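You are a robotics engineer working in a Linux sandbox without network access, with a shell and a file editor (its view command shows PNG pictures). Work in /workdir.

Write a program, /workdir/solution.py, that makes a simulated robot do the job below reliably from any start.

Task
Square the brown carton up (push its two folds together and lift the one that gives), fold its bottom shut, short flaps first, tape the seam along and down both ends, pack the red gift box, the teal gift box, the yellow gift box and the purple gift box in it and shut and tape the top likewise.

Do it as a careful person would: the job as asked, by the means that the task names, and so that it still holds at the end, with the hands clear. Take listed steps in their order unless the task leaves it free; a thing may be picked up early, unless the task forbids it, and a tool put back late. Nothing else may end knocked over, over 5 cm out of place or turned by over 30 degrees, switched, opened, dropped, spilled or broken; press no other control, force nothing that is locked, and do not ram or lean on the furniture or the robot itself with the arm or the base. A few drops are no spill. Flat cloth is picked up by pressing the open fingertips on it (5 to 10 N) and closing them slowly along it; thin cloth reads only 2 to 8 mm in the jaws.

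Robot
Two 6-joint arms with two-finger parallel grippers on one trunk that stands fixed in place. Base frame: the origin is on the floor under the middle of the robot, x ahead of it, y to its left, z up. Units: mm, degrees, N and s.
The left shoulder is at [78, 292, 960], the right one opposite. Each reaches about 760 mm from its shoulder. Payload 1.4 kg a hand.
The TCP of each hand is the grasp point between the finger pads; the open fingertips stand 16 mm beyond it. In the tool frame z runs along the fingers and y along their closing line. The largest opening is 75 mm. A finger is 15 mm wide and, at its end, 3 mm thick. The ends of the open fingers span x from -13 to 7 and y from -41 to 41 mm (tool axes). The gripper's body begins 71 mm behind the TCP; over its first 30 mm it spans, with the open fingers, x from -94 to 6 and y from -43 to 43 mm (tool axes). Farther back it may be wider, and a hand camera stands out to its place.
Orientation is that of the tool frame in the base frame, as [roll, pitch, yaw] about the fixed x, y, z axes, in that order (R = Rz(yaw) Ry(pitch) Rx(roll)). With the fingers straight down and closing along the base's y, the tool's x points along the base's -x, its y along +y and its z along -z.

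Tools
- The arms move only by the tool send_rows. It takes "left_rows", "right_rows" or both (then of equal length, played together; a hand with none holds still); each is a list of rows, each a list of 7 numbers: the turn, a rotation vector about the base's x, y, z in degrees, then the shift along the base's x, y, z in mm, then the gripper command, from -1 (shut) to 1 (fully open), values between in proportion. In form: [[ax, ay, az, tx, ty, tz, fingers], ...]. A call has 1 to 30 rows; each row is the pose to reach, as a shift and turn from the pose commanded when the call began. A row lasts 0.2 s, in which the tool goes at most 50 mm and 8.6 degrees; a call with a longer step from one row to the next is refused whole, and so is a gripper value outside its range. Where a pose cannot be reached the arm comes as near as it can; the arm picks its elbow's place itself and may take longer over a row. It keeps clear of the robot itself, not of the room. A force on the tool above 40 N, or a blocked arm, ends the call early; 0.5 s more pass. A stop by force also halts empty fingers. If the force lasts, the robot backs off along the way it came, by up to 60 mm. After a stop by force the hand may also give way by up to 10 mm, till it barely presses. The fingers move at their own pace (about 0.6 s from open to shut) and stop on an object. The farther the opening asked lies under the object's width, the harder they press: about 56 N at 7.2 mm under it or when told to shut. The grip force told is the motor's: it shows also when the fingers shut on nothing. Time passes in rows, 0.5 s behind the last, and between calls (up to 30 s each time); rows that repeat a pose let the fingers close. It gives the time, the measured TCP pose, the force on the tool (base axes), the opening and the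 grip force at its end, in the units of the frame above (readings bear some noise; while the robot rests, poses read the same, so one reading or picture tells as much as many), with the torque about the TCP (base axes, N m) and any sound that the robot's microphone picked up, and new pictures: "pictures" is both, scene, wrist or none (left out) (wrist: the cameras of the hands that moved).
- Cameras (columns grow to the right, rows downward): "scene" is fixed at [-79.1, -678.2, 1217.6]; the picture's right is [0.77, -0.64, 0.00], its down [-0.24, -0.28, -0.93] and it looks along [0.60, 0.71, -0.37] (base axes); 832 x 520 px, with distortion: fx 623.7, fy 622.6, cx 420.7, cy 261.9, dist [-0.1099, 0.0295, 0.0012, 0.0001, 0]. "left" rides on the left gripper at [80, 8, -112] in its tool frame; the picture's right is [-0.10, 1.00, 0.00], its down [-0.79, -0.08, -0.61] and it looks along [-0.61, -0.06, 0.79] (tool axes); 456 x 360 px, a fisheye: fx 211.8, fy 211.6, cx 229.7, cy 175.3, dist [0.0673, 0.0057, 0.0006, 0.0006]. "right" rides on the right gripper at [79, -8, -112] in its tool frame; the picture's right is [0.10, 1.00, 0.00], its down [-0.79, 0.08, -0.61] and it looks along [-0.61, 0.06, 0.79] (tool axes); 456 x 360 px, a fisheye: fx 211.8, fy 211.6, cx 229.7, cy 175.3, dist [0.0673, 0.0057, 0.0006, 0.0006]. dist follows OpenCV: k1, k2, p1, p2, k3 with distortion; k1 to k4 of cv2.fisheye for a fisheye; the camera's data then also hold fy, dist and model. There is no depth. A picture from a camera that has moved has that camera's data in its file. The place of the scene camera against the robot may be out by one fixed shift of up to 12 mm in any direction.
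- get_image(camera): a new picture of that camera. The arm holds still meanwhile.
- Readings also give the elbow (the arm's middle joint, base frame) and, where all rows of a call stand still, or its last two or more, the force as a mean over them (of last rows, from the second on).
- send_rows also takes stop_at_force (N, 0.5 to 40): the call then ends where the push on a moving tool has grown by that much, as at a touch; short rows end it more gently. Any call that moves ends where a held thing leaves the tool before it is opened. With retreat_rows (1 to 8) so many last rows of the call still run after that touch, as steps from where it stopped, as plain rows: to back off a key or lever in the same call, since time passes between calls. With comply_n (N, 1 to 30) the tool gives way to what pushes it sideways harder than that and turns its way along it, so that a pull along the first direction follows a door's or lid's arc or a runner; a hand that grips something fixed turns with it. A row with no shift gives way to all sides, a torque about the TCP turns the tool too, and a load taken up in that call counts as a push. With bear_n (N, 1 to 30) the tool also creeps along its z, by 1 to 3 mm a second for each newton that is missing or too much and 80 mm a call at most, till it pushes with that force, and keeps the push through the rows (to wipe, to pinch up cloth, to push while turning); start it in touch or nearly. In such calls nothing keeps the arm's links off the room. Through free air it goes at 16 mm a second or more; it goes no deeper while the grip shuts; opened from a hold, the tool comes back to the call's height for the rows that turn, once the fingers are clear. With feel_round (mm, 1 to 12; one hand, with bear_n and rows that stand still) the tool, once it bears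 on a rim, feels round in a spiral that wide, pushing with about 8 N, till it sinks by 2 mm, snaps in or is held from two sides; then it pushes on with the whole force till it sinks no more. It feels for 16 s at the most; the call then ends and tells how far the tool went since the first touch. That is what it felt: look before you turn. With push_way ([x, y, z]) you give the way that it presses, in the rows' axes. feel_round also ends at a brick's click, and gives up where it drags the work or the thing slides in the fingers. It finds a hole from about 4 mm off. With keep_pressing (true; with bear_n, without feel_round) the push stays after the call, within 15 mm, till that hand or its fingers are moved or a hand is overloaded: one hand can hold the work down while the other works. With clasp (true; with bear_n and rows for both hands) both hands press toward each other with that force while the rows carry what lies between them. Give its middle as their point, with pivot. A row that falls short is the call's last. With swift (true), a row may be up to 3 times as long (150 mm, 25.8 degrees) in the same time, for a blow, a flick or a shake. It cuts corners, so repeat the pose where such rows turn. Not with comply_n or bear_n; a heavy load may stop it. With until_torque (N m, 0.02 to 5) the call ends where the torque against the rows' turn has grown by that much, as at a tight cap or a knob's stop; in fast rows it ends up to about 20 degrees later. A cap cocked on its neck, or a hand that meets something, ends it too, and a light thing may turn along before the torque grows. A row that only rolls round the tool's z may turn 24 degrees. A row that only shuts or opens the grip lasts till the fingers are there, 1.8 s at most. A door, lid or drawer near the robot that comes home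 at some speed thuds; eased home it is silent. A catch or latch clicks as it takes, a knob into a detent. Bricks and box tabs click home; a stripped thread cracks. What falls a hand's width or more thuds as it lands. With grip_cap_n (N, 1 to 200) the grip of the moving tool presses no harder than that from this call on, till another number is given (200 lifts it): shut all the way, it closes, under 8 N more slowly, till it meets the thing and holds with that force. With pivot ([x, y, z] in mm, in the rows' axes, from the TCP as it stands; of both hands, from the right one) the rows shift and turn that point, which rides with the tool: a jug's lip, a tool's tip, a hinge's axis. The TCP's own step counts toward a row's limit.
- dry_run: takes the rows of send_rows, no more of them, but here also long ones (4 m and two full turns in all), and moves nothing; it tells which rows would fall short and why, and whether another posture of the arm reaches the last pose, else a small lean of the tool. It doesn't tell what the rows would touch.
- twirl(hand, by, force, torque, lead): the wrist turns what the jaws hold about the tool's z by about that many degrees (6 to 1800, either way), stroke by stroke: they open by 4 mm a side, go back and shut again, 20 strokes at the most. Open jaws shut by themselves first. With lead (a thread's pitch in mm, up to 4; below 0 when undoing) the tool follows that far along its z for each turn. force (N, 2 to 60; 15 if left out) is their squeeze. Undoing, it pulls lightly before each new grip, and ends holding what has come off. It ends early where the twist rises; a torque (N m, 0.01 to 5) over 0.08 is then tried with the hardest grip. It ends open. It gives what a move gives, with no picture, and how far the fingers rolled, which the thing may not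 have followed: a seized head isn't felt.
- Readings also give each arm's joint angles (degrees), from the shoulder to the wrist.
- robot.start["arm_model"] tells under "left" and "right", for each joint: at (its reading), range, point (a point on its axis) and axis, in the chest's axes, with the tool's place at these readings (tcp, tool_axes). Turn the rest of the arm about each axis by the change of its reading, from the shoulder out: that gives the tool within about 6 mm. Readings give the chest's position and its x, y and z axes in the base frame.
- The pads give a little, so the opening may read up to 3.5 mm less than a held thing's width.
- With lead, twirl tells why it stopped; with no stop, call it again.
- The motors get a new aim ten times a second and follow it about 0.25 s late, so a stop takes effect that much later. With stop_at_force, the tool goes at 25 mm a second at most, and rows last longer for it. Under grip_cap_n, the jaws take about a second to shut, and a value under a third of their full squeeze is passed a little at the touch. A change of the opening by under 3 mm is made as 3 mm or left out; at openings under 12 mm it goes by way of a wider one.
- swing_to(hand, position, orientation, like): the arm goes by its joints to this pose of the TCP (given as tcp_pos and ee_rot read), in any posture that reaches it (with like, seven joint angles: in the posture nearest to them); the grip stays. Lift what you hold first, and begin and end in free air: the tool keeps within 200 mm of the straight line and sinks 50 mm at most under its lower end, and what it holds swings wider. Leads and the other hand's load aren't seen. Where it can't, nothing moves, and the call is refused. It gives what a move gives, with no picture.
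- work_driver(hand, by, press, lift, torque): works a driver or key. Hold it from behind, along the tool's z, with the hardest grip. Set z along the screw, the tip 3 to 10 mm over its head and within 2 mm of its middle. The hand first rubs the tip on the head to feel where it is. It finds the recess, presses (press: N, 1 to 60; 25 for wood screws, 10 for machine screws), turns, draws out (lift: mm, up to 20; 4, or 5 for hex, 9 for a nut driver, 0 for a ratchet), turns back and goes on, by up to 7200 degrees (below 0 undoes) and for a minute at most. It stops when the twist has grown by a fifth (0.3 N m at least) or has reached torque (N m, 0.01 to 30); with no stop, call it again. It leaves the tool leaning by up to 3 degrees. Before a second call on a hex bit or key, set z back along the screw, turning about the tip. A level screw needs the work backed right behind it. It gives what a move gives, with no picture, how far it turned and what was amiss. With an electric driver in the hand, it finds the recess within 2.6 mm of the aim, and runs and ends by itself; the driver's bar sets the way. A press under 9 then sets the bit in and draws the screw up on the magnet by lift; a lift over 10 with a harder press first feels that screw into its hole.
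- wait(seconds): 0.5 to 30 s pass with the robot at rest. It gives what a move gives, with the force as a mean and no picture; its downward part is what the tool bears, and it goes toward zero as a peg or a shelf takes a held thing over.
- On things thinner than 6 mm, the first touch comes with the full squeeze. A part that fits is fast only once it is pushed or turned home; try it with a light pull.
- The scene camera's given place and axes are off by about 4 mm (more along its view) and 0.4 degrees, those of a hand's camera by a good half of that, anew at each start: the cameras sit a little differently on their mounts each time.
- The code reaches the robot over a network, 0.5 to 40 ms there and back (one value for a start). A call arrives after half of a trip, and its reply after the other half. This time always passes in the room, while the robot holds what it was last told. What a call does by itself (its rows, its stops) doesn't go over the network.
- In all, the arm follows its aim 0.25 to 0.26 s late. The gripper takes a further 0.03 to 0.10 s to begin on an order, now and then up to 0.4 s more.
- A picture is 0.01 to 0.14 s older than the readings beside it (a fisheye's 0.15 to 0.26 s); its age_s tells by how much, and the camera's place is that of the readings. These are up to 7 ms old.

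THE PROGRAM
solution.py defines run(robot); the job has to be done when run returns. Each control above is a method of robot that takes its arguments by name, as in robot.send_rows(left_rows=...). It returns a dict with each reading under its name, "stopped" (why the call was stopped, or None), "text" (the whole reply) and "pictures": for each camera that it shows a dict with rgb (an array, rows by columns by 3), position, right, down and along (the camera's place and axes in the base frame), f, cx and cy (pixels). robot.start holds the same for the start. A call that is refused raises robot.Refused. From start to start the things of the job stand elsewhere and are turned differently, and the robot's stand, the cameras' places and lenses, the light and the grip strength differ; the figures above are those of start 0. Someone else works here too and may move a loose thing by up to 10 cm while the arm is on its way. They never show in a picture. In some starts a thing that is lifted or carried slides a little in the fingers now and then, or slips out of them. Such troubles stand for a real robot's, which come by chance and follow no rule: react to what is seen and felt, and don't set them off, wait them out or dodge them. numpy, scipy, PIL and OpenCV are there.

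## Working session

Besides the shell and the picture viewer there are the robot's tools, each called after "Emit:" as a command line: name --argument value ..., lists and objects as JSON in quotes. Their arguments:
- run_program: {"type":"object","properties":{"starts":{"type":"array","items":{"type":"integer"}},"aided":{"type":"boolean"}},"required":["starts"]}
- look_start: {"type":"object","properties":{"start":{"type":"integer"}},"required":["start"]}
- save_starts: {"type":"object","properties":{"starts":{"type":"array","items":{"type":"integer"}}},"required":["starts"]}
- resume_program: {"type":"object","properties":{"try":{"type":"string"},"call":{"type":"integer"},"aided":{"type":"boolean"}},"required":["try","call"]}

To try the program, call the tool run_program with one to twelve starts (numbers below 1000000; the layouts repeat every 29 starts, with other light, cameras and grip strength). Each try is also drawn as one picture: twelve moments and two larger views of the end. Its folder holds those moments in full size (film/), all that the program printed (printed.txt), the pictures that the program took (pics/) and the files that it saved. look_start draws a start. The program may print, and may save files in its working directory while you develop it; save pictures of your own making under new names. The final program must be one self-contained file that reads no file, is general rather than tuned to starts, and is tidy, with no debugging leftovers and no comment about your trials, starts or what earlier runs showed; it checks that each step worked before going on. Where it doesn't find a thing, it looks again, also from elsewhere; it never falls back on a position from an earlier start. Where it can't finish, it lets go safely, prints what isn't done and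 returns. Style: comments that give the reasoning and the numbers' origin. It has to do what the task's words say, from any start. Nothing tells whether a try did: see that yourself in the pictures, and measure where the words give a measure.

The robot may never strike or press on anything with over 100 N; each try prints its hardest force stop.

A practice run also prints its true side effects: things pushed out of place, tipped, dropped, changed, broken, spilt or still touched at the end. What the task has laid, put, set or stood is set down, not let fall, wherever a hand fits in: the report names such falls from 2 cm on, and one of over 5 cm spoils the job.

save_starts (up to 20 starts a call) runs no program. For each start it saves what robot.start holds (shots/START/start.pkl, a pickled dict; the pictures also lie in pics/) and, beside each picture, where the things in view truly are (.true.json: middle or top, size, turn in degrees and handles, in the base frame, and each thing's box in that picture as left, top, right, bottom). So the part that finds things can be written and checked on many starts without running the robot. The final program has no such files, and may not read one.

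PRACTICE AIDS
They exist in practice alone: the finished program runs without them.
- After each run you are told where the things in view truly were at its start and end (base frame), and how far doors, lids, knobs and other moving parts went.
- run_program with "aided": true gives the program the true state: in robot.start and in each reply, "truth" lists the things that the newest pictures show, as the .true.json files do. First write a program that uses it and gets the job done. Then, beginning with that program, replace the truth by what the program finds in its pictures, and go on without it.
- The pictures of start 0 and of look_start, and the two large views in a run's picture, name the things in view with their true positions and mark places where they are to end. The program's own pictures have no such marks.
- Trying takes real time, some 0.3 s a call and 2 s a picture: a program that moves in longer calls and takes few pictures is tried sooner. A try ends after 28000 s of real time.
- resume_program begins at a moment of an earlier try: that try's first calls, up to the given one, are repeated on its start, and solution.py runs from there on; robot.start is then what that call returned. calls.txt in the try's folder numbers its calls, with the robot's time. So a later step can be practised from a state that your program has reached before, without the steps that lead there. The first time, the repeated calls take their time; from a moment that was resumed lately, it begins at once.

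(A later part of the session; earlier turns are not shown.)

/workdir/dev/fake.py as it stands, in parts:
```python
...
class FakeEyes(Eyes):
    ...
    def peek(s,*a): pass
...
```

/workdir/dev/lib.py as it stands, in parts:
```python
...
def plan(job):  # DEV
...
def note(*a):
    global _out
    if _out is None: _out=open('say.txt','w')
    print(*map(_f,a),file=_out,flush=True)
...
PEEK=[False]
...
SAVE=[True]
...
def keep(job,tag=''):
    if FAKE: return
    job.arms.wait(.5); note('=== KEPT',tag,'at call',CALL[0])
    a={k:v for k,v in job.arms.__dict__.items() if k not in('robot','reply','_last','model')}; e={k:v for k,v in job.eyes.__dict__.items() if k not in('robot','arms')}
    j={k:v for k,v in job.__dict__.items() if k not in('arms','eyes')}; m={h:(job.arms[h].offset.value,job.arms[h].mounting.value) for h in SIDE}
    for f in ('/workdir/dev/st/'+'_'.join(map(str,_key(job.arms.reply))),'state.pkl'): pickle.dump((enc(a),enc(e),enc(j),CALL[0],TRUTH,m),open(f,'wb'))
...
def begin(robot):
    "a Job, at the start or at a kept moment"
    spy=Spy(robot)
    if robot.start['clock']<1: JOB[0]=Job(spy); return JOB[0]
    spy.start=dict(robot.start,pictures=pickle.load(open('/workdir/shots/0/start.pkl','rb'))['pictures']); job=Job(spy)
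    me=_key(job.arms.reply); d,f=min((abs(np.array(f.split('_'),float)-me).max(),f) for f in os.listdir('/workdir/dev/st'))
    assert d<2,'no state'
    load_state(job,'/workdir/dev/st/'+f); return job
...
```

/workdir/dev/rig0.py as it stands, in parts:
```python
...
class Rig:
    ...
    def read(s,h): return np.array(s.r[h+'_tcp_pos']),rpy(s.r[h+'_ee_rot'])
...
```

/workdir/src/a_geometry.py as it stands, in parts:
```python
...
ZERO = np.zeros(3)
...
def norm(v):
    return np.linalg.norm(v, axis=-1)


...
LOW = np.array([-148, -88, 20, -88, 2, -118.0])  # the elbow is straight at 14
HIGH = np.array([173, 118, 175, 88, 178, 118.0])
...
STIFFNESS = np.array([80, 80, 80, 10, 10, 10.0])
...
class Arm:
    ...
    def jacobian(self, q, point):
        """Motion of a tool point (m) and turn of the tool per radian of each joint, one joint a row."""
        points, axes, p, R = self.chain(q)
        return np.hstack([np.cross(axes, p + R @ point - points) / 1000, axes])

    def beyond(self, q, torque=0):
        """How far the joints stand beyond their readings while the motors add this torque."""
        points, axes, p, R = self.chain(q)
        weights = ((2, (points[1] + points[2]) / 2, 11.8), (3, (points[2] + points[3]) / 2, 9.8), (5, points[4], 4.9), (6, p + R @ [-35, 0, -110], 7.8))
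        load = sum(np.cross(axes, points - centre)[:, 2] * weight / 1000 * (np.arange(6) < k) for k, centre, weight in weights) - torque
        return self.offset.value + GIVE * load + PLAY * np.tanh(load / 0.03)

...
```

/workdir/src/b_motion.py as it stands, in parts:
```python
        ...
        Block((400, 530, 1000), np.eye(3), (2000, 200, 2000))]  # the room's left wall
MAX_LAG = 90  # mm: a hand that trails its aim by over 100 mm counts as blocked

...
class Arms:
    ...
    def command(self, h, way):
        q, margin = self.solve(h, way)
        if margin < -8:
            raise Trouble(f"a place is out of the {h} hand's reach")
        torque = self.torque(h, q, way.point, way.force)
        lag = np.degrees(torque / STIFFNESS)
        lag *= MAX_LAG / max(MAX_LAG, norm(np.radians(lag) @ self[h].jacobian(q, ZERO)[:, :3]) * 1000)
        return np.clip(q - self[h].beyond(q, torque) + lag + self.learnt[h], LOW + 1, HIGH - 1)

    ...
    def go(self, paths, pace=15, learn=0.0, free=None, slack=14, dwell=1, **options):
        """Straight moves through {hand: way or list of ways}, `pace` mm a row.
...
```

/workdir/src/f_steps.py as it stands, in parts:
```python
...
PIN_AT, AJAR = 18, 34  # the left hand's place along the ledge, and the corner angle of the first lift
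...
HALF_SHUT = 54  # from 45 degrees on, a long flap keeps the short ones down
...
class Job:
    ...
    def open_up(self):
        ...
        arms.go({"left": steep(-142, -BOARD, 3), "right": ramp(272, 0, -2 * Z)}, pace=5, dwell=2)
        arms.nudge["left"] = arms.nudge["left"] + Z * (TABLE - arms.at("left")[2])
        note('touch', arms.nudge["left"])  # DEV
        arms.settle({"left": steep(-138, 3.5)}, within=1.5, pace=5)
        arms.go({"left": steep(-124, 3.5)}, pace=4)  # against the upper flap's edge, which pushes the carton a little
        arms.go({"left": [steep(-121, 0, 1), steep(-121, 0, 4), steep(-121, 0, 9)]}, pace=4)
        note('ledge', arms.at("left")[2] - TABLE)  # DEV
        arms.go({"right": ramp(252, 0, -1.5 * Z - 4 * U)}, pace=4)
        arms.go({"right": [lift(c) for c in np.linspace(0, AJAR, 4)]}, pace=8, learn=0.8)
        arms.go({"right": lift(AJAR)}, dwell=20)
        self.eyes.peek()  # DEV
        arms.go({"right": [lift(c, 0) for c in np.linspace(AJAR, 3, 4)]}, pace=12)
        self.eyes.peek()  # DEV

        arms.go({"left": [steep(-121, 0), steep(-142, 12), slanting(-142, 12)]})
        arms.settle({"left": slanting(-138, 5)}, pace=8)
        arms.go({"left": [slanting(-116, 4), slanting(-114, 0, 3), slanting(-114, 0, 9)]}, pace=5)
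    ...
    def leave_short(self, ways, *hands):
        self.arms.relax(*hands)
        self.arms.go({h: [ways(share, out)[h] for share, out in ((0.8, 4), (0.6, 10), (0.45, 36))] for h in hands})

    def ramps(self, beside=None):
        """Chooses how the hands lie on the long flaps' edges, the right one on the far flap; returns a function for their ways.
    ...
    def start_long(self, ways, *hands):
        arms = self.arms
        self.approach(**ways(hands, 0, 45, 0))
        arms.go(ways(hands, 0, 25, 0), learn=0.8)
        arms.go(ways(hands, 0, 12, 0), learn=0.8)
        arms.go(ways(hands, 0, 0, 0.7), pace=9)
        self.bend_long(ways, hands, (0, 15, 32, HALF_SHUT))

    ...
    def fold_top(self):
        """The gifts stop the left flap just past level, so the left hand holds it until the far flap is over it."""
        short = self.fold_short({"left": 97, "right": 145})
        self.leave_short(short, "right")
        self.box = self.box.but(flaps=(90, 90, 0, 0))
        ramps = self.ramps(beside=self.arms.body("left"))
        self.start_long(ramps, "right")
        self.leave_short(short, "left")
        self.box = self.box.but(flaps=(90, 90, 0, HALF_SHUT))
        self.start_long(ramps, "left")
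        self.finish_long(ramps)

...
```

```bash
cd /workdir; cat src/d_vision.py; cat dev/fake.py dev/all.py dev/w.py dev/some.py dev/build.py dev/end.py
```

```text
# ---------------------------------------------------------------- pictures

# Colours, with the grey table as white: ranges of the hue (degrees in the plane of log R/G and
# log B/G), of the distance from grey in that plane, and of the brightness over the table's.
COLOURS = {"brown": ((-72, -42), (0.26, 1.5), (0.1, 3)), "flat": ((-62, -46), (0.3, 0.8), (0.4, 1.08)),
           "wood": ((-80, -58), (0.2, 0.7), (0.6, 3)), "tape": ((-70, -52), (0.85, 2), (0.2, 3)),
           "red": ((-32, 8), (0.4, 9), (0.1, 3)), "teal": ((155, 205), (0.5, 9), (0.1, 3)),
           "yellow": ((-92, -72), (0.95, 9), (0.2, 3)), "purple": ((32, 80), (0.5, 9), (0.1, 3)),
           "white": ((-200, 300), (-1, 0.14), (1.13, 3)), "grey": ((-200, 300), (-1, 0.11), (0.55, 1.2))}


def within(value, low, high, soft):
    return np.clip(np.minimum(value - low, high - value) / soft + 0.5, 0, 1)


def sample(image, uv):
    """The image at pixel places (..., 2); 0 outside it."""
    values = cv2.remap(image, uv.reshape(len(uv), -1, 2).astype(np.float32), None, cv2.INTER_LINEAR)
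    return values.reshape(uv.shape[:-1] + image.shape[2:])


def to_pixels(lens, P):
    """Pixel places of points in the camera's frame."""
    k, r = lens["dist"], np.hypot(P[..., 0], P[..., 1]) + 1e-9
    if lens["model"] == "fisheye":
        t = np.minimum(np.arctan2(r, P[..., 2]), 1.7)
        t2 = t * t
        xy = P[..., :2] * (t * (1 + t2 * (k[0] + t2 * (k[1] + t2 * (k[2] + t2 * k[3])))) / r)[..., None]
    else:
        depth = np.maximum(P[..., 2], r / 1.5)  # the polynomial holds only inside the picture
        x, y, r2 = P[..., 0] / depth, P[..., 1] / depth, (r / depth) ** 2
        grow = 1 + r2 * (k[0] + r2 * (k[1] + r2 * k[4])) + 2 * (k[2] * y + k[3] * x)
        xy = np.stack([x * grow + k[3] * r2, y * grow + k[2] * r2], -1)
    return xy * [lens["f"], lens["fy"]] + [lens["cx"], lens["cy"]]


def coarse_rays(lens):
    """The ray of every fourth pixel."""
    rows, columns = lens["rgb"].shape[:2]
    uv = np.stack(np.meshgrid(np.arange(1.5, columns, 4), np.arange(1.5, rows, 4)), -1)
    w = np.zeros_like(uv)
    for _ in range(12):  # w: the ray's direction round the axis, times its angle from it
        t = norm(w)[..., None]
        rays = np.concatenate([w * np.sinc(t / np.pi), np.cos(t)], -1)
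        w += 0.7 * (uv - to_pixels(lens, rays)) / lens["f"]
    return rays


def told_pose(picture):
    axes = np.array([picture["right"], picture["down"], picture["along"]]).T
    return np.array(picture["position"], float), Rotation.from_matrix(axes).as_matrix()


TABLE_SPOTS = np.array([(x, y, TABLE) for x in range(450, 800, 12) for y in range(-600, 380, 12)])


class Camera:
    """A camera that is fixed, or rides on an arm. `error` is its turn and shift on its mount."""

    def __init__(self, picture, arm=None, tool=(ZERO, np.eye(3))):
        position, axes = told_pose(picture)
        self.position, self.axes = (position - tool[0]) @ tool[1], tool[1].T @ axes
        self.arm, self.rays, self.table = arm, coarse_rays(picture), None
        self.error = Guess(np.zeros(6), np.repeat([0.25, 2] if arm else [0.4, 6], 3))

    def guesses(self):
        return [self.error] + ([self.arm.mounting, self.arm.offset] if self.arm else [])


class View:
    """A picture, and where its camera truly was.

    `joints` are the arm's angles without their offsets, and `balls` the robot's body. `stray` is
    the turn and shift of the hand that the arm's model leaves unexplained."""

    def __init__(self, camera, picture, joints, balls):
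        self.camera, self.lens, self.joints, self.colours = camera, picture, joints, {}
        self.stray = Guess(np.zeros(6), np.repeat([0.2, 1.5] if camera.arm else [0, 0], 3))
        self.aim()
        self.mask(balls)
        self.balance()

    def aim(self):
        camera, stray, error = self.camera, self.stray.value, self.camera.error.value
        p, R = camera.arm.forward(self.joints + camera.arm.offset.value) if camera.arm else (ZERO, np.eye(3))
        self.tcp, R = p + stray[3:], turn(stray[:3]) @ R
        self.position, self.axes = self.tcp + R @ (camera.position + error[3:]), R @ camera.axes @ turn(error[:3])

    def slopes(self, guess):
        """The camera's turn (radians) and shift per unit of each of the guess's numbers."""
        position, axes, rows = self.position, self.axes, []
        for step in 0.1 * np.eye(len(guess.value)):
            guess.value += step
            self.aim()
            guess.value -= step
            rows.append(np.r_[np.radians(rotvec(self.axes @ axes.T)), self.position - position] / 0.1)
        self.aim()
        return np.array(rows)

    def project(self, P):
        return to_pixels(self.lens, (P - self.position) @ self.axes)

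    def mask(self, balls):
        """Marks as usable what the robot doesn't hide."""
        rays, offsets = self.camera.rays, (balls[:, :3] - self.position) @ self.axes
        apart = norm(offsets) > balls[:, 3] + 12  # all but the camera's own
        offsets, radii = offsets[apart], balls[apart, 3]
        hidden = (rays @ unit(offsets).T > np.sqrt(1 - (radii / norm(offsets)) ** 2)).any(-1) | (rays[..., 2] < cosd(60))
        free = cv2.erode((~hidden).astype(np.float32), np.ones((3, 3)))
        self.usable = cv2.resize(free, self.lens["rgb"].shape[1::-1])

    def balance(self):
        """Takes out the colour cast, which a camera's first picture of the table shows."""
        image = cv2.GaussianBlur(self.lens["rgb"].astype(np.float32), (0, 0), 0.7)
        if self.camera.table is None:
            uv = self.project(TABLE_SPOTS)
            seen = sample(image, uv)
            pale = (sample(self.usable, uv) > 0.5) & (np.ptp(seen, axis=1) < 0.3 * seen.mean(1)) & (seen.mean(1) > 60)
            self.camera.table = np.median(seen[pale] if pale.sum() > 30 else image.reshape(-1, 3), 0)
        self.image = image / self.camera.table
        red, green, blue = np.log(np.moveaxis(self.image, -1, 0) + 0.05)
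        self.hue = wrap(np.degrees(np.arctan2(blue - green, red - green)) - 60) + 60
        self.chroma, self.brightness = np.hypot(red - green, blue - green), self.image.mean(-1)

    def colour(self, name):
        """How well each pixel has this colour, from 0 to 1."""
        if name not in self.colours:
            hue, chroma, brightness = COLOURS[name]
            self.colours[name] = within(self.hue, *hue, 6) * within(self.chroma, *chroma, 0.08) * within(self.brightness, *brightness, 0.08)
        return self.colours[name]

    def contrast(self, name, inside, outside):
        """By how much the points inside have this colour more than those outside, summed over the last axis."""
        a, b = self.project(inside), self.project(outside)
        return ((sample(self.colour(name), a) - sample(self.colour(name), b)) * sample(self.usable, a) * sample(self.usable, b)).sum(-1)


def hits(origin, rays, blocks):
    """How far each ray goes until it meets one of the blocks."""
    nearest = np.full(len(rays), np.inf)
    for block in blocks:
        start, step = (origin - block.centre) @ block.axes, 1 / (rays @ block.axes + 1e-12)
        middle, half = -start * step, block.half * np.abs(step)
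        enter, leave = (middle - half).max(1), (middle + half).min(1)
        nearest = np.minimum(nearest, np.where((enter < leave) & (leave > 0), enter, np.inf))
    return nearest


def outline(view, blocks, others):
    """Points on the blocks' silhouette that the others leave in view: their block, place in it, and outward normal."""
    index, local, direction = [], [], []
    for k, block in enumerate(blocks):
        eye = (view.position - block.centre) @ block.axes
        for i, j, m in ((0, 1, 2), (1, 2, 0), (2, 0, 1)):
            count = int(min(block.half[i] / 4, 12 + block.half[i] / 20))
            for a, b in ((1, 1), (1, -1), (-1, 1), (-1, -1)):
                if count and (a * eye[j] > block.half[j]) != (b * eye[m] > block.half[m]):  # one face shows, the other doesn't
                    points = np.empty((count, 3))
                    points[:, i], points[:, j], points[:, m] = (2 * np.arange(count) + 1) / count - 1, a, b
                    index += [k] * count
                    local.append(points)
                    direction += [block.axes[:, i]] * count
    index, local = np.array(index), np.vstack(local)
    rays = placed(blocks, index, local) - view.position
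    normals = unit(np.cross(rays, direction))
    normals *= np.sign((normals * (placed(blocks, index, local) - placed(blocks, index, 0 * local))).sum(1))[:, None]
    pixel = normals / view.lens["f"]
    keep = np.ones(len(index), bool)
    for out in (0.3, 3):
        keep &= np.isinf(hits(view.position, unit(rays) + out * pixel, blocks))
    keep &= np.isfinite(hits(view.position, unit(rays) - 3 * pixel, blocks))
    for out in (-3, 3):
        keep &= hits(view.position, unit(rays) + out * pixel, others) > norm(rays) - 12
    return index[keep], local[keep], np.array(direction)[keep], normals[keep]


def placed(blocks, index, local):
    centres, axes = np.array([b.centre for b in blocks]), np.array([b.axes * b.half for b in blocks])
    return centres[index] + np.einsum("nij,nj->ni", axes[index], local)


Edges = namedtuple("Edges", "view thing index local found normal sought")


def find_edges(view, thing, blocks, others, reach):
    """Seeks the thing's outline within `reach` pixels of where its blocks are."""
    index, local, direction, outward = outline(view, blocks, others)
    if not len(index):
        return None
    points = placed(blocks, index, local)
    uv = view.project(points)
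    normal = unit(view.project(points + direction) - uv)[:, ::-1] * [1, -1]
    normal *= np.sign((normal * (view.project(points + outward) - uv)).sum(1))[:, None]
    steps = np.arange(-reach - 3, reach + 3.1, 0.5)
    line = uv[:, None] + normal[:, None] * steps[:, None]
    rgb, colour, usable = (sample(image, line) for image in (view.image, view.colour(thing.colour), view.usable))
    contrast = norm(rgb[:, 8:-4] - rgb[:, 4:-8]) / (0.4 + rgb[:, 6:-6].mean(-1))
    strength = contrast * np.maximum(colour[:, :-12], colour[:, 2:-10]) * (1 - 0.6 * colour[:, 12:]) * usable[:, :-12] * usable[:, 12:]
    rows, k = np.arange(len(uv)), (strength * np.exp(-0.5 * (steps[6:-6] / reach) ** 2))[:, 1:-1].argmax(1) + 1
    for _ in range(2):  # up to the contrast's own peak
        k = np.clip(k + np.argmax([contrast[rows, k + d] for d in (-1, 0, 1)], 0) - 1, 1, contrast.shape[1] - 2)
    before, peak, after = (contrast[rows, k + d] for d in (-1, 0, 1))
    offset = steps[k + 6] + 0.25 * (after - before) / np.maximum(2 * peak - before - after, 1e-6)
    sought = usable[:, len(steps) // 2 - 5:len(steps) // 2 + 6].min(1) > 0.5
    good = sought & (strength[rows, k] > 0.04) & (peak >= np.maximum(before, after))
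    return Edges(view, thing, index[good], local[good], (uv + normal * offset[:, None])[good], normal[good], sought.sum())


class Thing:
    """Something to be fitted to pictures: shape(*pose) gives its blocks; a pose starts with x, y and yaw."""

    def __init__(self, shape, colour, pose, spread=(15, 15, 10)):
        self.shape, self.colour, self.pose = shape, colour, Guess(pose, spread)
        self.sought = self.seen = self.fit = 0  # points of the outline in view, those found, and their share

    def blocks(self):
        return self.shape(*self.pose.value)

    def found(self):
        return self.fit > 0.4 and self.seen > 12


def rim(view, blocks, count=60):
    """At most so many points of the silhouette, and their outward normals."""
    index, local, _, normals = outline(view, blocks, ())
    some = np.unique(np.linspace(0, len(index), count, endpoint=False).astype(int))[:len(index)]
    return placed(blocks, index[some], local[some]), normals[some]


def search(views, thing, span, turns, step):
    """Puts the thing where its colour ends best along its outline, within `span` (x, y) of where it is."""
    x, y, yaw, *rest = thing.pose.value
    shifts = np.array([(a, b, 0) for a in np.arange(-span[0], span[0] + 1, step) for b in np.arange(-span[1], span[1] + 1, step)], np.float32)
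    scores = np.zeros((len(turns), len(shifts)))
    for score, by in zip(scores, turns):
        blocks = thing.shape(x, y, yaw + by, *rest)
        for view in views:
            points, normals = rim(view, blocks, 40)
            if len(points):
                score += view.contrast(thing.colour, *(shifts[:, None] + np.float32(points + side * step * normals) for side in (-0.8, 0.8)))
    i, j = np.unravel_index(scores.argmax(), scores.shape)
    thing.pose.value[:3] = thing.pose.mean[:3] = x + shifts[j, 0], y + shifts[j, 1], yaw + turns[i]
    note('search', thing.colour, thing.pose.value[:3], scores.max() / len(views))  # DEV


def align(view, things, doubt):
    """Finds, by random tries, the stray that makes a picture from an uncalibrated hand match the things."""
    rng, best = np.random.default_rng(0), np.zeros(6)
    rims = [(t.colour, *rim(view, t.blocks(), 100)) for t in things]
    for depth, share in ((14, 1), (8, 0.4), (4, 0.2)):
        tries = best + rng.normal(0, doubt * share * np.repeat([3.5, 8], 3), (2000, 6))
        moved = lambda P: (P - view.tcp - tries[:, None, 3:]) @ turn(tries[:, :3]) + view.tcp
        score = sum(view.contrast(colour, moved(P - depth * n), moved(P + depth * n)) for colour, P, n in rims)
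        best = tries[np.argmax(score - (tries ** 2 @ np.repeat([0.04, 0.01], 3)))]
    view.stray.value += best
    view.aim()


def refine(views, things, free, others=(), reaches=(10, 6, 3, 3)):
    """Fits the things' outlines to the pictures by changing the guesses in `free`, in robust Gauss-Newton steps."""
    ends = np.cumsum([0] + [len(g.value) for g in free])
    columns = {g: slice(a, b) for g, a, b in zip(free, ends, ends[1:])}
    spread = np.concatenate([[], *(g.spread for g in free)])

    def misses(e, P):
        return ((e.view.project(P) - e.found) * e.normal).sum(1)

    for reach in reaches:
        blocks = {t: t.blocks() for t in things}
        moved = {t: [t.shape(*(t.pose.value + step)) for step in 0.1 * np.eye(len(t.pose.value))] for t in things if t.pose in columns}
        edges, miss, slopes = [], [np.zeros(0)], [np.zeros((0, ends[-1]))]
        for view in views:
            twists = {g: view.slopes(g) for g in (view.stray, *view.camera.guesses()) if g in columns}
            for t in things:
                e = find_edges(view, t, blocks[t], [*others, *(b for u in things if u is not t for b in blocks[u])], reach)
                if e is None:
                    continue
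                P = placed(blocks[t], e.index, e.local)
                gradient = np.array([misses(e, P + a / 2) - misses(e, P - a / 2) for a in np.eye(3)]).T
                rows = np.zeros((len(P), ends[-1]))
                if t in moved:
                    rows[:, columns[t.pose]] = np.array([((placed(b, e.index, e.local) - P) * gradient).sum(1) for b in moved[t]]).T / 0.1
                for g, twist in twists.items():
                    rows[:, columns[g]] = -np.c_[np.cross(P - view.position, gradient), gradient] @ twist.T
                edges, miss, slopes = edges + [e], miss + [misses(e, P)], slopes + [rows * spread]
        miss, slopes, step = np.concatenate(miss), np.vstack(slopes), np.zeros(ends[-1])
        drift = np.concatenate([[], *(g.value - g.mean for g in free)]) / np.maximum(spread, 1e-9)
        for scale in np.geomspace(reach / 2, max(reach / 8, 0.6), 8):
            # Neighbouring points err together, so each counts as if it were a pixel and a half off.
            weighted = slopes.T / (1 + ((miss + slopes @ step) / scale) ** 2) / 1.5 ** 2
            step = -np.linalg.solve(weighted @ slopes + np.eye(len(step)), weighted @ miss + drift)
        for g in free:
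            g.value += (step * spread)[columns[g]]
        for view in views:
            view.aim()
    for t in things:
        mine, blocks = [e for e in edges if e.thing is t], t.blocks()
        t.seen = sum((np.abs(misses(e, placed(blocks, e.index, e.local))) < 1.5).sum() for e in mine)
        t.sought = sum(e.sought for e in mine)
        t.fit = t.seen / max(t.sought, 1)
    LAST[:] = views, things, edges, np.median(np.abs(miss + slopes @ step)) if len(miss) else 9  # DEV
"kinematic stand-in for the robot and the eyes: checks reach and clearances without the simulator"
import sys,os,pickle,time; sys.path.insert(0,'/workdir/dev')
import lib; from lib import *
lib.FAKE=True; lib._out=sys.stdout
LAY=pickle.load(open('/workdir/dev/layouts.pkl','rb'))
START=pickle.load(open('/workdir/shots/0/start.pkl','rb'))
class F:
    class Refused(Exception): pass
    def __init__(s):
        s.start=START; s.r=dict(s.start); s.r['stopped']=None; s.t=0; s.job=None; s.low={}; s.calls=0
        s.p={h:(np.array(s.start[h+'_tcp_pos']),Rotation.from_euler('xyz',s.start[h+'_ee_rot'],degrees=True).as_matrix()) for h in SIDE}
    def mark(s,k,v): s.low[k]=min(s.low.get(k,99),round(float(v)))
    def send_rows(s,left_rows=None,right_rows=None,**k):
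        r=dict(s.r); s.t+=.2*len(left_rows or right_rows)+.5; r['clock']=s.t; s.calls+=1
        assert not(left_rows and right_rows) or len(left_rows)==len(right_rows)
        for h,rows in (('left',left_rows),('right',right_rows)):
            if rows:
                last=s.p[h]
                for w in rows:
                    p,R=s.p[h][0]+w[3:6],turn(w[:3])@s.p[h][1]
                    if norm(p-last[0])>50 or norm(rotvec(R@last[1].T))>8.6: print('ROW LONG',h,norm(p-last[0]),norm(rotvec(R@last[1].T)))
                    last=p,R
                s.p[h]=(p,R); r[h+'_opening']=max((w[6]+1)*37.5,s.gripped(h))
        a=s.job.arms
        for h in SIDE:   # pretend that the world pushes back exactly
            w=a.way[h]; q=TOLD[h].inverse(*s.p[h])[0]; q0,m=a.solve(h,w); lag=np.degrees(a.torque(h,q0,w.point,w.force)/STIFFNESS)
            lag*=MAX_LAG/max(MAX_LAG,norm(np.radians(lag)@a[h].jacobian(q0,ZERO)[:,:3])*1000); p,R=TOLD[h].forward(q-lag)
            r[h+'_tcp_pos']=list(p); r[h+'_ee_rot']=list(Rotation.from_matrix(R).as_euler('xyz',degrees=True))
            if (left_rows,right_rows)[h=='right']: s.mark('m'+h[0],m); s.mark('c'+h[0],min((a.sent[h]-LOW).min(),(HIGH-a.sent[h]).min()))
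        s.r=r; return r
    def gripped(s,h):
        f=sys._getframe()
        while f:
            if f.f_code.co_name in WIDTH: s.__dict__['w'+h]=WIDTH[f.f_code.co_name]; break
            f=f.f_back
        else:
            if not len(s.job.arms.held[h]): s.__dict__['w'+h]=0
        return s.__dict__.get('w'+h,0)
    def wait(s,seconds): s.t+=seconds; s.r=dict(s.r,clock=s.t); return s.r
    def swing_to(s,**k): return s.r
WIDTH={'pinch':3.5,'pick':52,'grip_gun':22}
def watch(a):
    job=lib.JOB[0]; r=a.robot
    if not job or job.box is None: return
    B={h:a.body(h) for h in SIDE}; r.mark('gap',gap(B['left'],B['right']))
    for h,b in B.items():
        c=[clearance(b[FINGERS:],[k]) for k in job.around()]; r.mark('o'+h[0]+(str(np.argmin(c)) if min(c)<2 else ''),min(c))
        r.mark('b'+h[0],clearance(np.delete(b,np.s_[:FINGERS],0)[:23],job.box.blocks())) if job.box.upright else 0
class FakeEyes(Eyes):
    def __init__(s,robot,arms): s.robot,s.arms=robot,arms; s.gifts,s.boards,s.card,s.gun,s.edge={},{},[],None,None
    def survey(s):
        L=LAY[s.layout]; s.arms.travel(PARK,ROOM+UNSEEN)
        s.gifts={n:Place(np.array([*g[:2],ON_BOARD]),g[2]) for n,g in L['gifts'].items()}
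        s.boards={'gift':board_block('gift',*L['gb']),'tape':board_block('tape',*L['tb'])}; s.card=card_shape(*L['card']); s.edge=L['edge']
        s.gun=Place(np.array([*L['gun'][:2],ON_BOARD]),L['gun'][2]); return Carton.lying(*L['flat'],FLAT)
    def look(s,*g,**k):
        b=g[0]; p=np.array(b.pose()); p[:3]+=s.rng.normal(0,1,3)*s.noise; return b.posed(*p)
    def sight(s,*a,**k): pass
    def check(s,*a,**k): return 0
    def take(s,*a): pass
    def peek(s,*a): pass
def make(layout,seed=0,noise=(4,4,2),verbose=False):
    lib.Eyes=FakeEyes; r=F(); lib.JOB[0]=None; lib.Arms.log=watch
    job=Job(r); r.job=job; lib.JOB[0]=job; rng=np.random.default_rng(seed*100+layout); job.eyes.layout,job.eyes.rng,job.eyes.noise=layout,rng,np.array(noise)
    for h in SIDE:
        job.arms[h].offset.value[:]=np.clip(rng.normal(0,1,6),-1.5,1.5)*[.5,.5,.5,3.3,1.2,3.3]; job.arms.take_stock(h)
    if not verbose: lib._out=open('/dev/null','w')
    return job,r
"all.py layouts [v]: offline run of the whole plan"
import sys; sys.path.insert(0,'/workdir/dev')
from fake import *
def one(i,seed=0,verbose=False):
    job,r=make(i,seed,verbose=verbose); out=[]; t0=time.process_time()
    for name,f in plan(job):
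        r.low={}
        if verbose: print('==',name)
        try: f()
        except Trouble as t: out.append(f'**{name}: {t}'); break
        bad={k:v for k,v in r.low.items() if v<{'m':2,'c':-99,'o':0,'b':0,'g':10}[k[0]] and not(k[0]=='b' and name in('short','long','top')) and not(name[:3] in('put','pac') and k[2:] in('0','3','4') and v>-14)}
        if verbose: print('   ',r.low,round(r.t))
        if bad: out.append(name+':'+','.join(f'{k}{v}' for k,v in bad.items()))
    return f'{i} [{r.t:.0f}s cpu{time.process_time()-t0:.0f}] '+' '.join(out)
if __name__=='__main__':
    a=sys.argv[1]; L=range(29) if a=='all' else eval('['+a+']'); seed=int(os.environ.get('SEED',0))
    if len(sys.argv)>2: print(one(L[0],seed,True))
    else:
        from multiprocessing import Pool; from functools import partial
        with Pool(int(os.environ.get('N',2))) as p:
            for s in p.imap(partial(one,seed=seed),L): print(s,flush=True)
"w.py layout step [seed]: why output of one step"
from fake import *
job,r=make(int(sys.argv[1]),int(sys.argv[3]) if len(sys.argv)>3 else 0); lib.WHY[0]=False
for n,f in plan(job):
    if n==sys.argv[2]: lib._out=sys.stdout; lib.WHY[0]=not os.environ.get('Q'); print(np.array(job.box.pose()),{h:job.arms[h].offset.value for h in SIDE})
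    r.low={}
    try: f()
    except Trouble as t:
        import traceback; print('TROUBLE',n,t,[f'{x.name}:{x.lineno}' for x in traceback.extract_tb(t.__traceback__)][1:]); break
    if n==sys.argv[2]: print(r.low); break
"some.py last_step pattern [layouts]: offline up to a step, showing the notes that match"
from fake import *
import io,re
def one(i):
    job,r=make(i,int(os.environ.get('SEED',0))); lib._out=o=io.StringIO(); res=''
    for n,f in plan(job):
        r.low={}
        if n==sys.argv[1]: o.truncate(0); o.seek(0)
        try: f()
        except Trouble as t: res=f'**{n} {t}'; break
        if n==sys.argv[1]: break
    return f'{i} '+' | '.join(l[:int(os.environ.get('W',90))] for l in o.getvalue().split('\n') if re.match(sys.argv[2],l))+' '+res+' '+' '.join(f'{k}{v}' for k,v in r.low.items() if v<6 and k[0]!='b')
from multiprocessing import Pool
with Pool(2) as p:
    for s in p.imap(one,eval('['+sys.argv[3]+']') if len(sys.argv)>3 else range(29)): print(s,flush=True)
"build.py [final|dev] : concatenates src/*.py (and dev/harness.py + dev/exp.py) into solution.py"
import sys,glob,re
mode=sys.argv[1] if len(sys.argv)>1 else 'dev'
src='\n\n'.join(open(f).read() for f in sorted(glob.glob('/workdir/src/[a-z]_*.py')))
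if mode=='final':
    src='\n'.join(l for l in src.split('\n') if not l.rstrip().endswith('# DEV'))
    open('/workdir/solution.py','w').write(src)
else:
    open('/workdir/dev/lib.py','w').write("import os\nos.environ['OMP_NUM_THREADS']=os.environ['OPENBLAS_NUM_THREADS']='1'\n"+src+'\n\n'+open('/workdir/dev/harness.py').read())
    open('/workdir/solution.py','w').write(open('/workdir/dev/lib.py').read()+'\n\n'+open('/workdir/dev/exp.py').read())
"end.py run start... : last pictures of tries side by side"
import sys,glob,cv2,numpy as np
rows=[]
for s in sys.argv[2:]:
    d=f'/workdir/runs/{sys.argv[1]}_start{s}/pics/'; ims=[]
    for c in ('scene','right','left'):
        f=sorted(glob.glob(d+f'*_{c}.png'),key=lambda p:int(p.split('/')[-1].split('_')[0]))[-1]; im=cv2.imread(f); ims.append(cv2.resize(im,(im.shape[1]*360//im.shape[0],360)))
    rows.append(np.hstack(ims))
cv2.imwrite('/workdir/dev/z.png',np.vstack(rows))
```

```bash
cd /workdir; python3 - <<'E'
import re
f='src/f_steps.py'; s=open(f).read()
s=s.replace("""np.linspace(0, AJAR, 4)]}, pace=8, learn=0.8)""","""np.linspace(0, AJAR, 4)]}, pace=8, learn=0.8, slack=30)""")
s=s.replace("""        self.start_long(ramps, "right")
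        self.leave_short(short, "left")""","""        self.start_long(ramps, "right")
        self.arms.go(ramps(["right"], HALF_SHUT, effort=0.65))  # enough to hold it there: more, and it would creep on
        self.leave_short(short, "left")""")
open(f,'w').write(s)
f='src/b_motion.py'; s=open(f).read()
s=s.replace("""        lag = np.degrees(torque / STIFFNESS)
        lag *= MAX_LAG / max(MAX_LAG, norm(np.radians(lag) @ self[h].jacobian(q, ZERO)[:, :3]) * 1000)
        return np.clip(q - self[h].beyond(q, torque) + lag + self.learnt[h], LOW + 1, HIGH - 1)""",
"""        lag = np.degrees(torque / STIFFNESS) + self.learnt[h]
        twist = np.radians(lag) @ self[h].jacobian(q, ZERO)
        lag /= max(1, norm(twist[:3]) * 1000 / MAX_LAG[0], np.degrees(norm(twist[3:])) / MAX_LAG[1])
        return np.clip(q - self[h].beyond(q, torque) + lag, LOW + 1, HIGH - 1)""")
s=s.replace("MAX_LAG = 90  # mm: a hand that trails its aim by over 100 mm counts as blocked","MAX_LAG = (90, 17.5)  # a hand that trails its aim by over 100 mm or 20 degrees counts as blocked")
open(f,'w').write(s)
f='dev/fake.py'; s=open(f).read()
s=s.replace("lag*=MAX_LAG/max(MAX_LAG,norm(np.radians(lag)@a[h].jacobian(q0,ZERO)[:,:3])*1000);","tw=np.radians(lag)@a[h].jacobian(q0,ZERO); lag/=max(1,norm(tw[:3])*1000/MAX_LAG[0],np.degrees(norm(tw[3:]))/MAX_LAG[1]);")
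open(f,'w').write(s)
E
cat > dev/t.sh <<'E'
#!/bin/sh
# t.sh run start n [width]: tail of a log
grep -v "^search\|locate\|^check\|^travel\|^choose" /workdir/runs/$1_start$2/say.txt | sed 's/ [prty](-\?[0-9]*,-\?[0-9]*,-[0-9]*)-\?[0-9]\+\/[0-9]*//g; s/ [BFLR]BF=9[0-9]//g;s/ RW=9[0-2]//' | cut -c1-${4:-170} | tail -${3:-30}
E
python3 dev/build.py; grep -h " L[0-9]*/[0-9]*" runs/077*/say.txt | head; dev/t.sh 076 65 32
```

```text
460 803s  
461 806s r(73,0,57) e(-2,1,1) F(0,0,0) o0  
both [9.54 31 7 26.71] 16.7 9.1 -10.0 26.0 [[-0.79 -0.59 -0.15] [0.5 -0.49 -0.71]] [[0.07 -0.7 -0.71] [0.12 0.71 -0.69]]
462 811s r(29,110,112) e(4,-1,3) F(-1,0,-1) o0  
sight [ 0.   0.  -0.  -0.3  0.5  1.9] [ 0.   0.  -0.  -0.  -0.   0.   0.   0.5] 100 36
464 812s r(28,109,84) e(2,-2,-5) F(0,0,1) o0  
465 813s r(24,104,76) e(-1,1,1) F(0,0,1) o0  
466 815s r(22,87,63) e(-3,-9,-1) F(0,-1,-5) o0  
467 816s r(22,74,61) e(-3,-2,-1) F(0,-3,-5) o0  
      (469,-167,792)y-52 FTF=16 LTF=103 RTF=90 t90
469 818s r(22,54,53) e(-3,-1,0) F(0,-2,-5) o0  
      (469,-167,792)y-52 FTF=32 LTF=103 RTF=90 t90
471 820s r(22,30,29) e(-3,-5,-8) F(0,-3,-6) o0  
      (469,-167,792)y-52 FTF=65 LTF=103 RTF=90 t90
473 822s l(-96,-26,67) e(2,0,1) F(-1,0,1) o0  
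474 827s l(-10,-107,111) e(-1,3,3) F(1,0,-1) o0 r(23,28,27) e(-2,-8,-9) F(0,-3,-6) o0  
sight [ 0.1 -0.   0.  -0.4  1.4  0.9] [ 0.   0.  -0.1 -0.1  0.   0.   0.4  2.6] 96 69
476 828s l(-9,-108,94) e(0,2,6) F(2,0,-1) o0  
477 829s l(-10,-106,75) e(-1,-4,0) F(1,0,-1) o0  
478 832s l(-12,-85,62) e(-2,10,-1) F(3,2,-7) o0  
479 833s l(-11,-67,58) e(-2,8,-3) F(2,2,-7) o0 r(22,25,25) e(-3,-11,-11) F(0,-3,-5) o0  
      (468,-168,792)y-53 BTF=24 FTF=70 LTF=88 RTF=90 t90
481 834s l(-12,-50,47) e(-3,4,-5) F(2,2,-6) o0  
      (468,-168,792)y-53 BTF=39 FTF=71 LTF=88 RTF=90 t90
483 836s l(-10,-35,30) e(-1,1,-6) F(0,3,-7) o0 r(18,13,20) e(-7,-23,-16) F(0,-1,-5) o0  
      (468,-168,792)y-53 BTF=66 FTF=79 LTF=89 RTF=90 t90
485 838s l(-2,-35,32) e(7,-7,10) F(-1,2,-9) o0 r(19,14,14) e(-6,-13,-7) F(0,0,-7) o0 stopped in row 4 (left hand): the arm was blocked (hand on something outside); the co
CUT stopped in row 4 (left hand): the arm was blocked (hand on something outside); the commanded pose is now the measured one None
486 839s l(-13,-43,40) e(3,-3,3) F(-1,0,0) o0 r(25,9,28) e(-1,2,1) F(0,-1,0) o0  
487 840s l(-12,-44,42) e(4,-4,5) F(-1,1,0) o0 r(27,14,34) e(1,7,7) F(0,-1,-2) o0  
TROUBLE a move was cut short: stopped in row 4 (left hand): the arm was blocked (hand on something outside); the commanded pose is now the measured one
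      (468,-168,792)y-52 BTF=60 FTF=77 LTF=89 RTF=90 t90
```

```bash
cd /workdir; cat > dev/exp.py <<'E'
STOP={'open':'open','off':'off','top':'top'}
def run(robot):
    job=begin(robot); P=plan(job); names=[n for n,_ in P]; PEEK[0]=True; SAVE[0]=True
    k=names.index(job.next) if hasattr(job,'next') else 0
    try:
        for n,f in P[k:]:
            note('==',n); f(); job.next=(names+['end'])[names.index(n)+1]; keep(job,n)
            if n==STOP.get(names[k]): break
    except Trouble as t: note('TROUBLE',t); job.eyes.peek('scene','right','left')
E
python3 dev/build.py; python3 dev/all.py 0
```

```text
0 [786s cpu32] 
```

Emit:
resume_program --try "076_start58" --call 42 --aided true

```text
start 58: the program ran to its end; ended at 101 s after 19 calls; force stops 1, the hardest at 40 N; side effects: none; picture: runs/078_start58/film.png
truly, at the start (base frame, mm): brown carton middle [458.0, -33.0, 742.0], turned -75.0 degrees; red gift box middle [521.0, 204.0, 786.0], turned 104.0 degrees; brown carton inside top [415.0, -45.0, 818.0], turned -75.0 degrees; teal gift box middle [502.0, 303.0, 786.0], turned 97.0 degrees; yellow gift box middle [422.0, 186.0, 786.0], turned 99.0 degrees; purple gift box middle [404.0, 285.0, 786.0], turned 106.0 degrees; brown carton left bottom flap middle [366.0, -21.0, 748.0], turned to 0.0 degrees (shut 90.0, open 0.0); brown carton front bottom flap middle [372.0, -56.0, 742.0], turned to 0.0 degrees (shut 90.0, open 0.0); gift board middle [462.0, 244.0, 744.0], turned 101.0 degrees; brown carton left wall middle [448.0, 1.0, 748.0], turned to 2.0 degrees (shut 90.0, open 0.0); brown carton back bottom flap middle [411.0, -201.0, 751.0], turned to 0.0 degrees (shut 90.0, open 0.0); brown carton right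 bottom flap middle [424.0, -234.0, 744.0], turned to -0.0 degrees (shut 90.0, open 0.0); brown carton back wall middle [497.0, -177.0, 751.0], turned to 178.0 degrees (shut 90.0, open 0.0); brown carton left top flap middle [530.0, 23.0, 748.0], turned to 0.0 degrees (shut 90.0, open 0.0); brown carton front top flap middle [543.0, -10.0, 742.0], turned to 0.0 degrees (shut 90.0, open 0.0); brown carton right wall middle [506.0, -212.0, 744.0], turned to 2.0 degrees (shut 90.0, open 0.0)
truly, at the end (base frame, mm): red gift box middle [521.0, 204.0, 786.0], turned 104.0 degrees; brown carton inside top [423.0, -12.0, 819.0], turned -76.0 degrees; teal gift box middle [502.0, 303.0, 786.0], turned 97.0 degrees; yellow gift box middle [422.0, 186.0, 786.0], turned 99.0 degrees; purple gift box middle [404.0, 285.0, 786.0], turned 106.0 degrees; brown carton front bottom flap middle [380.0, -22.0, 742.0], turned to 1.0 degrees (shut 90.0, open 0.0); brown carton left bottom flap middle [376.0, 13.0, 749.0], turned to -1.0 degrees (shut 90.0, open 0.0); brown carton back bottom flap middle [415.0, -168.0, 751.0], turned to 0.5 degrees (shut 90.0, open 0.0); brown carton right wall middle [510.0, -182.0, 744.0], turned to 2.0 degrees (shut 90.0, open 0.0); brown carton right bottom flap middle [427.0, -201.0, 744.0], turned to -0.1 degrees (shut 90.0, open 0.0); brown carton back wall middle [501.0, -147.0, 751.0], turned to 178.0 degrees (shut 90.0, open 0.0); brown carton left wall middle [458.0, 32.0, 748.0], turned to 2.0 degrees (shut 90.0, open 0.0); brown carton right top flap middle [592.0, -162.0, 745.0], turned to 0.8 degrees (shut 90.0, open 0.0); brown carton back top flap middle [588.0, -127.0, 751.0], turned to -0.4 degrees (shut 90.0, open 0.0); red tape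 gun middle [525.0, -437.0, 777.0], turned -1.0 degrees; tape board middle [526.0, -442.0, 744.0], turned -91.0 degrees
truly, parts that move: brown carton left bottom flap turns from 90 (shut) to 0 (open) degrees: 0 at the start, -1 to 0.6 on the way, -1 at the end; brown carton front bottom flap turns from 90 (shut) to 0 (open) degrees: 0 at the start, -0.1 to 1 on the way, 1 at the end; brown carton left wall turns from 90 (shut) to 0 (open) degrees: 2 at the start, 2 to 2 on the way, 2 at the end; brown carton back bottom flap turns from 90 (shut) to 0 (open) degrees: 0 at the start, 0 to 0.5 on the way, 0.5 at the end; brown carton right bottom flap turns from 90 (shut) to 0 (open) degrees: -0 at the start, -0.1 to -0 on the way, -0.1 at the end; brown carton back wall turns from 90 (shut) to 0 (open) degrees: 178 at the start, 178 to 178 on the way, 178 at the end; brown carton left top flap turns from 90 (shut) to 0 (open) degrees: 0 at the start, 0 to 0 on the way, 0 at the end; brown carton front top flap turns from 90 (shut) to 0 (open) degrees: 0 at the start, 0 to 0 on the way, 0 at the end
```

```bash
cd /workdir; dev/t.sh 078 58 50
```

```text
== open
43 78s l(-57,48,94) e(-1,1,-1) F(0,0,0) o0 r(198,60,-11) e(1,3,1) F(0,-1,0) o75  
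sight [-0.1  0.  -0.   0.4 -1.1 -1.8] [ 0.1  0.   0.1 -0.9 -1.5  0.7] [ 0.   0.  -0.2  0.   0.   0.   0.   0. ] 91 139
46 80s l(-55,20,96) e(2,3,1) F(0,-1,-1) o0 r(200,41,-12) e(3,4,-1) F(-1,-1,0) o75  
47 81s l(-57,17,96) e(0,-1,1) F(0,-1,-1) o0 r(198,36,-11) e(1,-1,0) F(-1,-1,0) o75  
48 82s l(-56,3,95) e(1,2,0) F(0,-1,-1) o0 r(196,6,-9) e(-1,0,3) F(0,-1,0) o75  
49 84s l(-61,-8,95) e(-4,-2,0) F(0,-4,-1) o0 r(197,-2,-13) e(0,0,-1) F(0,-3,0) o75  
touch [ 0.4 -1.1  0.1]
50 86s l(-60,-5,94) e(-3,-6,3) F(0,0,0) o0  
51 87s l(-58,-2,91) e(-1,-3,0) F(0,1,0) o0  
52 88s  
53 89s l(-56,4,77) e(1,4,0) F(0,0,0) o0  
54 92s l(-53,4,75) e(4,7,1) F(0,-10,-2) o0  
ledge 10.5
55 96s r(185,-2,-14) e(8,1,-2) F(-5,-3,0) o75  
56 100s l(-57,-1,73) e(0,2,-2) F(0,-8,-1) o0 r(162,68,-19) e(9,-6,-8) F(-2,2,1) o75 stopped in row 16 (left hand): the force on the tool passed its limit at 40 N (the rea
CUT stopped in row 16 (left hand): the force on the tool passed its limit at 40 N (the readings are from after the stop); the commanded pose is now the measured one None
57 100s l(-61,9,80) e(0,-1,0) F(0,0,0) o0 r(140,103,-15) e(0,0,0) F(0,0,0) o75  
58 101s  
TROUBLE a move was cut short: stopped in row 16 (left hand): the force on the tool passed its limit at 40 N (the readings are from after the stop); the commanded pose is 
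      (484,-75,746)y-76 RW=2
```

```bash
cd /workdir; cp -r src dev/src_v2; grep -h "^LOOK\|   err" runs/076_start59/say.txt | cut -c1-150; grep -h "^sight" runs/076_start*/say.txt | awk '{printf "%s/%s ", $(NF-1), $NF}'; echo; grep -h "^check" runs/076_start59/say.txt | cut -c1-80 | tail -22; grep -h "^pinch\|^handle\|^gift" runs/076_start*/say.txt | sort | uniq -c | awk '{printf "%s%s%s%s; ", $2,$3,",",$4}'
```

```text
LOOK 97 [ 494.3 -126.9  -79.9    2.1    0.     0.     0.     0. ] lying
LOOK 95 [ 484.2 -130.8  -85.4    2.1    0.     0.     0.     0. ] lying
LOOK 95 [ 479.1 -130.4  -87.3    2.1    0.     0.     0.     0. ] lying
LOOK 85 [ 480.  -128.2  -87.    74.     3.2    2.    -2.5    0.4] lying
   err [-0.9  2.6  0.1] -0.1 corner 74.1
LOOK 94 [ 440.3 -153.5  -52.5   69.7    0.3   -2.1    0.     1.1] up
   err [-1.2  2.5  1.1] 0.4 corner 69.9
LOOK 97 [ 453.  -142.1  -52.1   90.2    0.4   -0.6    0.2    0.9] up
   err [-1.   2.4  1.1] -0.0 corner 90.1
LOOK 97 [ 453.1 -143.3  -52.4   90.    89.1   91.3    0.4    0.9] up
   err [-1.4  2.2  1.1] -0.1 corner 90.0 LBF=92 RBF=92
LOOK 89 [ 454.9 -144.   -52.5   91.    90.8   89.7   52.5   53.9] up
   err [-1.6  2.   1.1] -0.3 corner 91.1 LBF=92 FBF=52 BBF=53 RBF=92
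LOOK 92 [ 454.1 -144.3  -52.5   91.    90.    90.    89.4   90.3] up
   err [-1.4  2.2  1.1] -0.2 corner 91.1 LBF=92 FBF=90 BBF=90 RBF=92
LOOK 88 [ 485.6 -137.   -78.9   88.6   -0.7    0.7   -1.9    0.2] lying
   err [-1.   2.1 -0. ] 0.3 corner 91.0 LBF=90 FBF=90 BBF=90 RBF=90
LOOK 90 [ 467.5 -153.3  -52.9   88.8    0.2    2.8    1.3    1.2] up
LOOK 87 [ 467.2 -153.2  -52.9   88.9    0.4    6.     1.5    1.1] up
LOOK 88 [ 467.3 -153.   -52.9   89.     0.6    6.1    1.7    1.2] up
LOOK 87 [ 467.4 -153.2  -53.    89.     0.4    6.3    2.     1.1] up
LOOK 88 [ 467.4 -153.2  -53.    88.9    0.4    6.3    2.     1.2] up
   err [-1.1  2.8  0.5] -0.2 corner 91.0 LBF=90 FBF=90 BBF=90
LOOK 89 [ 468.3 -152.3  -52.7   88.8   90.    90.    51.    53.6] up
   err [-0.7  2.7  0.5] -0.1 corner 91.0 LBF=90 FBF=90 BBF=90 LTF=88 FTF=53 BTF=52 RBF=90 RTF=92
LOOK 84 [ 474.7 -159.3  -50.7   88.8   90.    90.    88.8   90.1] up
   err [-1.3  2.2  0.5] -0.1 corner 91.0 LTF=90 FTF=90 BTF=90 RTF=92
91/167 90/53 99/68 99/67 91/151 72/82 91/156 98/163 97/119 92/163 90/76 90/133 100/34 83/20 93/57 100/57 99/66 93/155 79/88 90/135 98/168 92/123 96/70 87/139 88/130 99/75 99/68 85/131 91/74 91/147 96/161 97/123 86/145 93/71 99/136 100/36 96/69 
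check red [-0.1 -0.3  0.1  0. ] 82 47
check teal [-0.1 -0.3  0.1  0. ] 73 69
check yellow [-0.  -0.4  0.7  0. ] 75 49
check purple [-0.5 -0.8  0.   0. ] 85 82
check gun [1.9 0.9 0.3] 78 102
check red [-0.1 -0.3  0.   0. ] 81 42
check teal [ 0.1 -0.5 -0.2  0. ] 73 67
check yellow [0.3 0.2 0.2 0. ] 72 44
check purple [ 0.1 -0.7  0.4  0. ] 83 79
check gun [ 1.9  0.9 -0.1] 69 93
check teal [-0.2 -1.   0.1  0. ] 76 71
check yellow [-0.5  0.1  1.5  0. ] 77 47
check purple [-0.4 -1.2 -0.3  0. ] 84 79
check gun [2.1 1.  0.6] 68 91
check yellow [-0.1  0.2  0.8  0. ] 73 45
check purple [-0.7 -0.6 -0.3  0. ] 85 80
check gun [ 2.   1.1 -0.4] 71 95
check purple [-0.7 -0.3  0.2  0. ] 82 81
check gun [2.1 1.  0.1] 69 92
check gun [2.1 1.  0.2] 71 97
check gun [2.2 1.  0.6] 67 101
check gun [ 3.9 -1.8 -0.5] 64 106
gift52.1,; gift52.2,; gift52.4,; gift52.5,; handle21.7,; handle21.8,; handle22.0,; pinch[3,2.7]; pinch[3.1,4.1]; pinch[3.1],; pinch[3.3,3.3]; pinch[3.3],; pinch[3.4],; pinch[3],; pinch[6.7],; 
```

```bash
cd /workdir; awk '/^== on$/,/^== put$/' runs/076_start59/say.txt | grep -v "^search\|locate\|^check\|^travel\|^choose\|^      " | cut -c1-150; ls runs/076_start59/look*.jpg
```

```text
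== on
holder 55
216 385s r(192,-108,-39) e(26,-108,-19) F(0,0,0) o22  
217 387s r(168,-1,-20) e(2,-1,0) F(0,0,0) o22  
218 390s l(-49,0,76) e(1,0,1) F(0,0,0) o75  
219 392s l(-50,1,53) e(0,1,-5) F(0,0,1) o75 r(145,-2,-43) e(1,-2,-3) F(0,1,0) o22  
220 392s l(-51,1,57) e(-1,1,-1) F(0,0,1) o75 r(145,1,-38) e(1,1,2) F(0,0,0) o22  
221 393s l(-50,1,60) e(0,1,2) F(0,0,1) o75  
222 398s l(-54,-5,10) e(-4,-5,0) F(1,0,-11) o50  
223 399s l(-53,-3,12) e(-3,-3,6) F(2,0,-14) o50 r(126,-1,-40) e(0,-1,0) F(-1,0,0) o22  
225 402s l(-54,-3,11) e(-4,-3,5) F(5,0,-16) o50 r(126,0,-40) e(0,0,0) F(-6,0,0) o22  rip
226 404s r(125,2,-16) e(-1,2,2) F(-6,0,1) o22  rip
slid -1.4
228 408s r(87,-3,17) e(-13,-3,-4) F(0,-1,0) o22  rip
229 412s r(72,-1,19) e(2,-1,0) F(-1,0,-10) o22  rip, rip
230 413s r(49,0,19) e(4,0,0) F(-1,0,-9) o22  rip
press 3.0 16.2 -78.0 [[-0.75 -0 -0.67] [0.57 -0.51 -0.64]]
232 418s l(-49,-1,62) e(1,-1,2) F(0,0,0) o50  
233 423s l(-80,61,48) e(-2,3,-2) F(0,0,0) o0  
234 424s l(-78,60,20) e(0,2,0) F(0,0,0) o0  
235 428s l(-75,57,11) e(3,-1,5) F(0,0,-16) o0  
237 431s r(-3,-1,19) e(-8,-1,1) F(0,0,-8) o22  rip, rip
238 434s r(-39,1,19) e(-4,1,0) F(0,0,-7) o22  rip, rip
239 436s r(-65,-3,18) e(0,-3,0) F(0,1,-8) o22  rip
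240 439s r(-89,0,18) e(1,0,-1) F(-1,0,-7) o22  rip
241 440s  
=== KEPT on at call 241
== off
242 443s r(-132,-3,-5) e(4,-3,-3) F(0,0,0) o22  rip
244 445s r(-125,-4,-5) e(1,-4,1) F(3,0,0) o22  
slid 1.3
245 446s l(-76,56,11) e(3,-2,5) F(-2,0,-14) o0 r(-126,-3,-7) e(0,-3,-1) F(7,1,-1) o22  rip
247 448s r(-126,0,-26) e(0,0,2) F(7,1,-2) o22  rip
249 450s r(-126,1,-49) e(0,1,1) F(7,0,-2) o22  rip
251 453s r(-127,0,-50) e(2,0,0) F(3,0,-1) o22  snap
252 455s l(-80,57,18) e(-1,-1,-2) F(-1,0,0) o0 r(-164,-1,-32) e(2,-1,-2) F(0,-1,0) o22  
253 462s l(-508,121,71) e(3,0,0) F(0,0,0) o0 r(-164,0,-31) e(-290,0,-111) F(0,-1,0) o22  
254 468s r(126,5,80) e(0,5,0) F(0,-1,1) o22  
255 469s  
=== KEPT off at call 255
== put
runs/076_start59/look101.jpg
runs/076_start59/look121.jpg
runs/076_start59/look145.jpg
runs/076_start59/look170.jpg
runs/076_start59/look205.jpg
runs/076_start59/look267.jpg
runs/076_start59/look287.jpg
runs/076_start59/look307.jpg
runs/076_start59/look344.jpg
runs/076_start59/look380.jpg
runs/076_start59/look415.jpg
runs/076_start59/look453.jpg
runs/076_start59/look507.jpg
runs/076_start59/look54.jpg
runs/076_start59/look581.jpg
runs/076_start59/look67.jpg
runs/076_start59/look79.jpg
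```

```bash
cd /workdir; python3 -c "
import cv2,numpy as np
a=[cv2.imread('runs/076_start59/look%d.jpg'%k) for k in (267,581)]
cv2.imwrite('dev/z.png',np.vstack(a))"; ls runs/076_start59/take*.pkl | wc -l; du -sh runs; df -h /workdir | tail -1
```

```text
90
1.8G	runs
/dev/vda        252G  3.4G   78G   5% /
```

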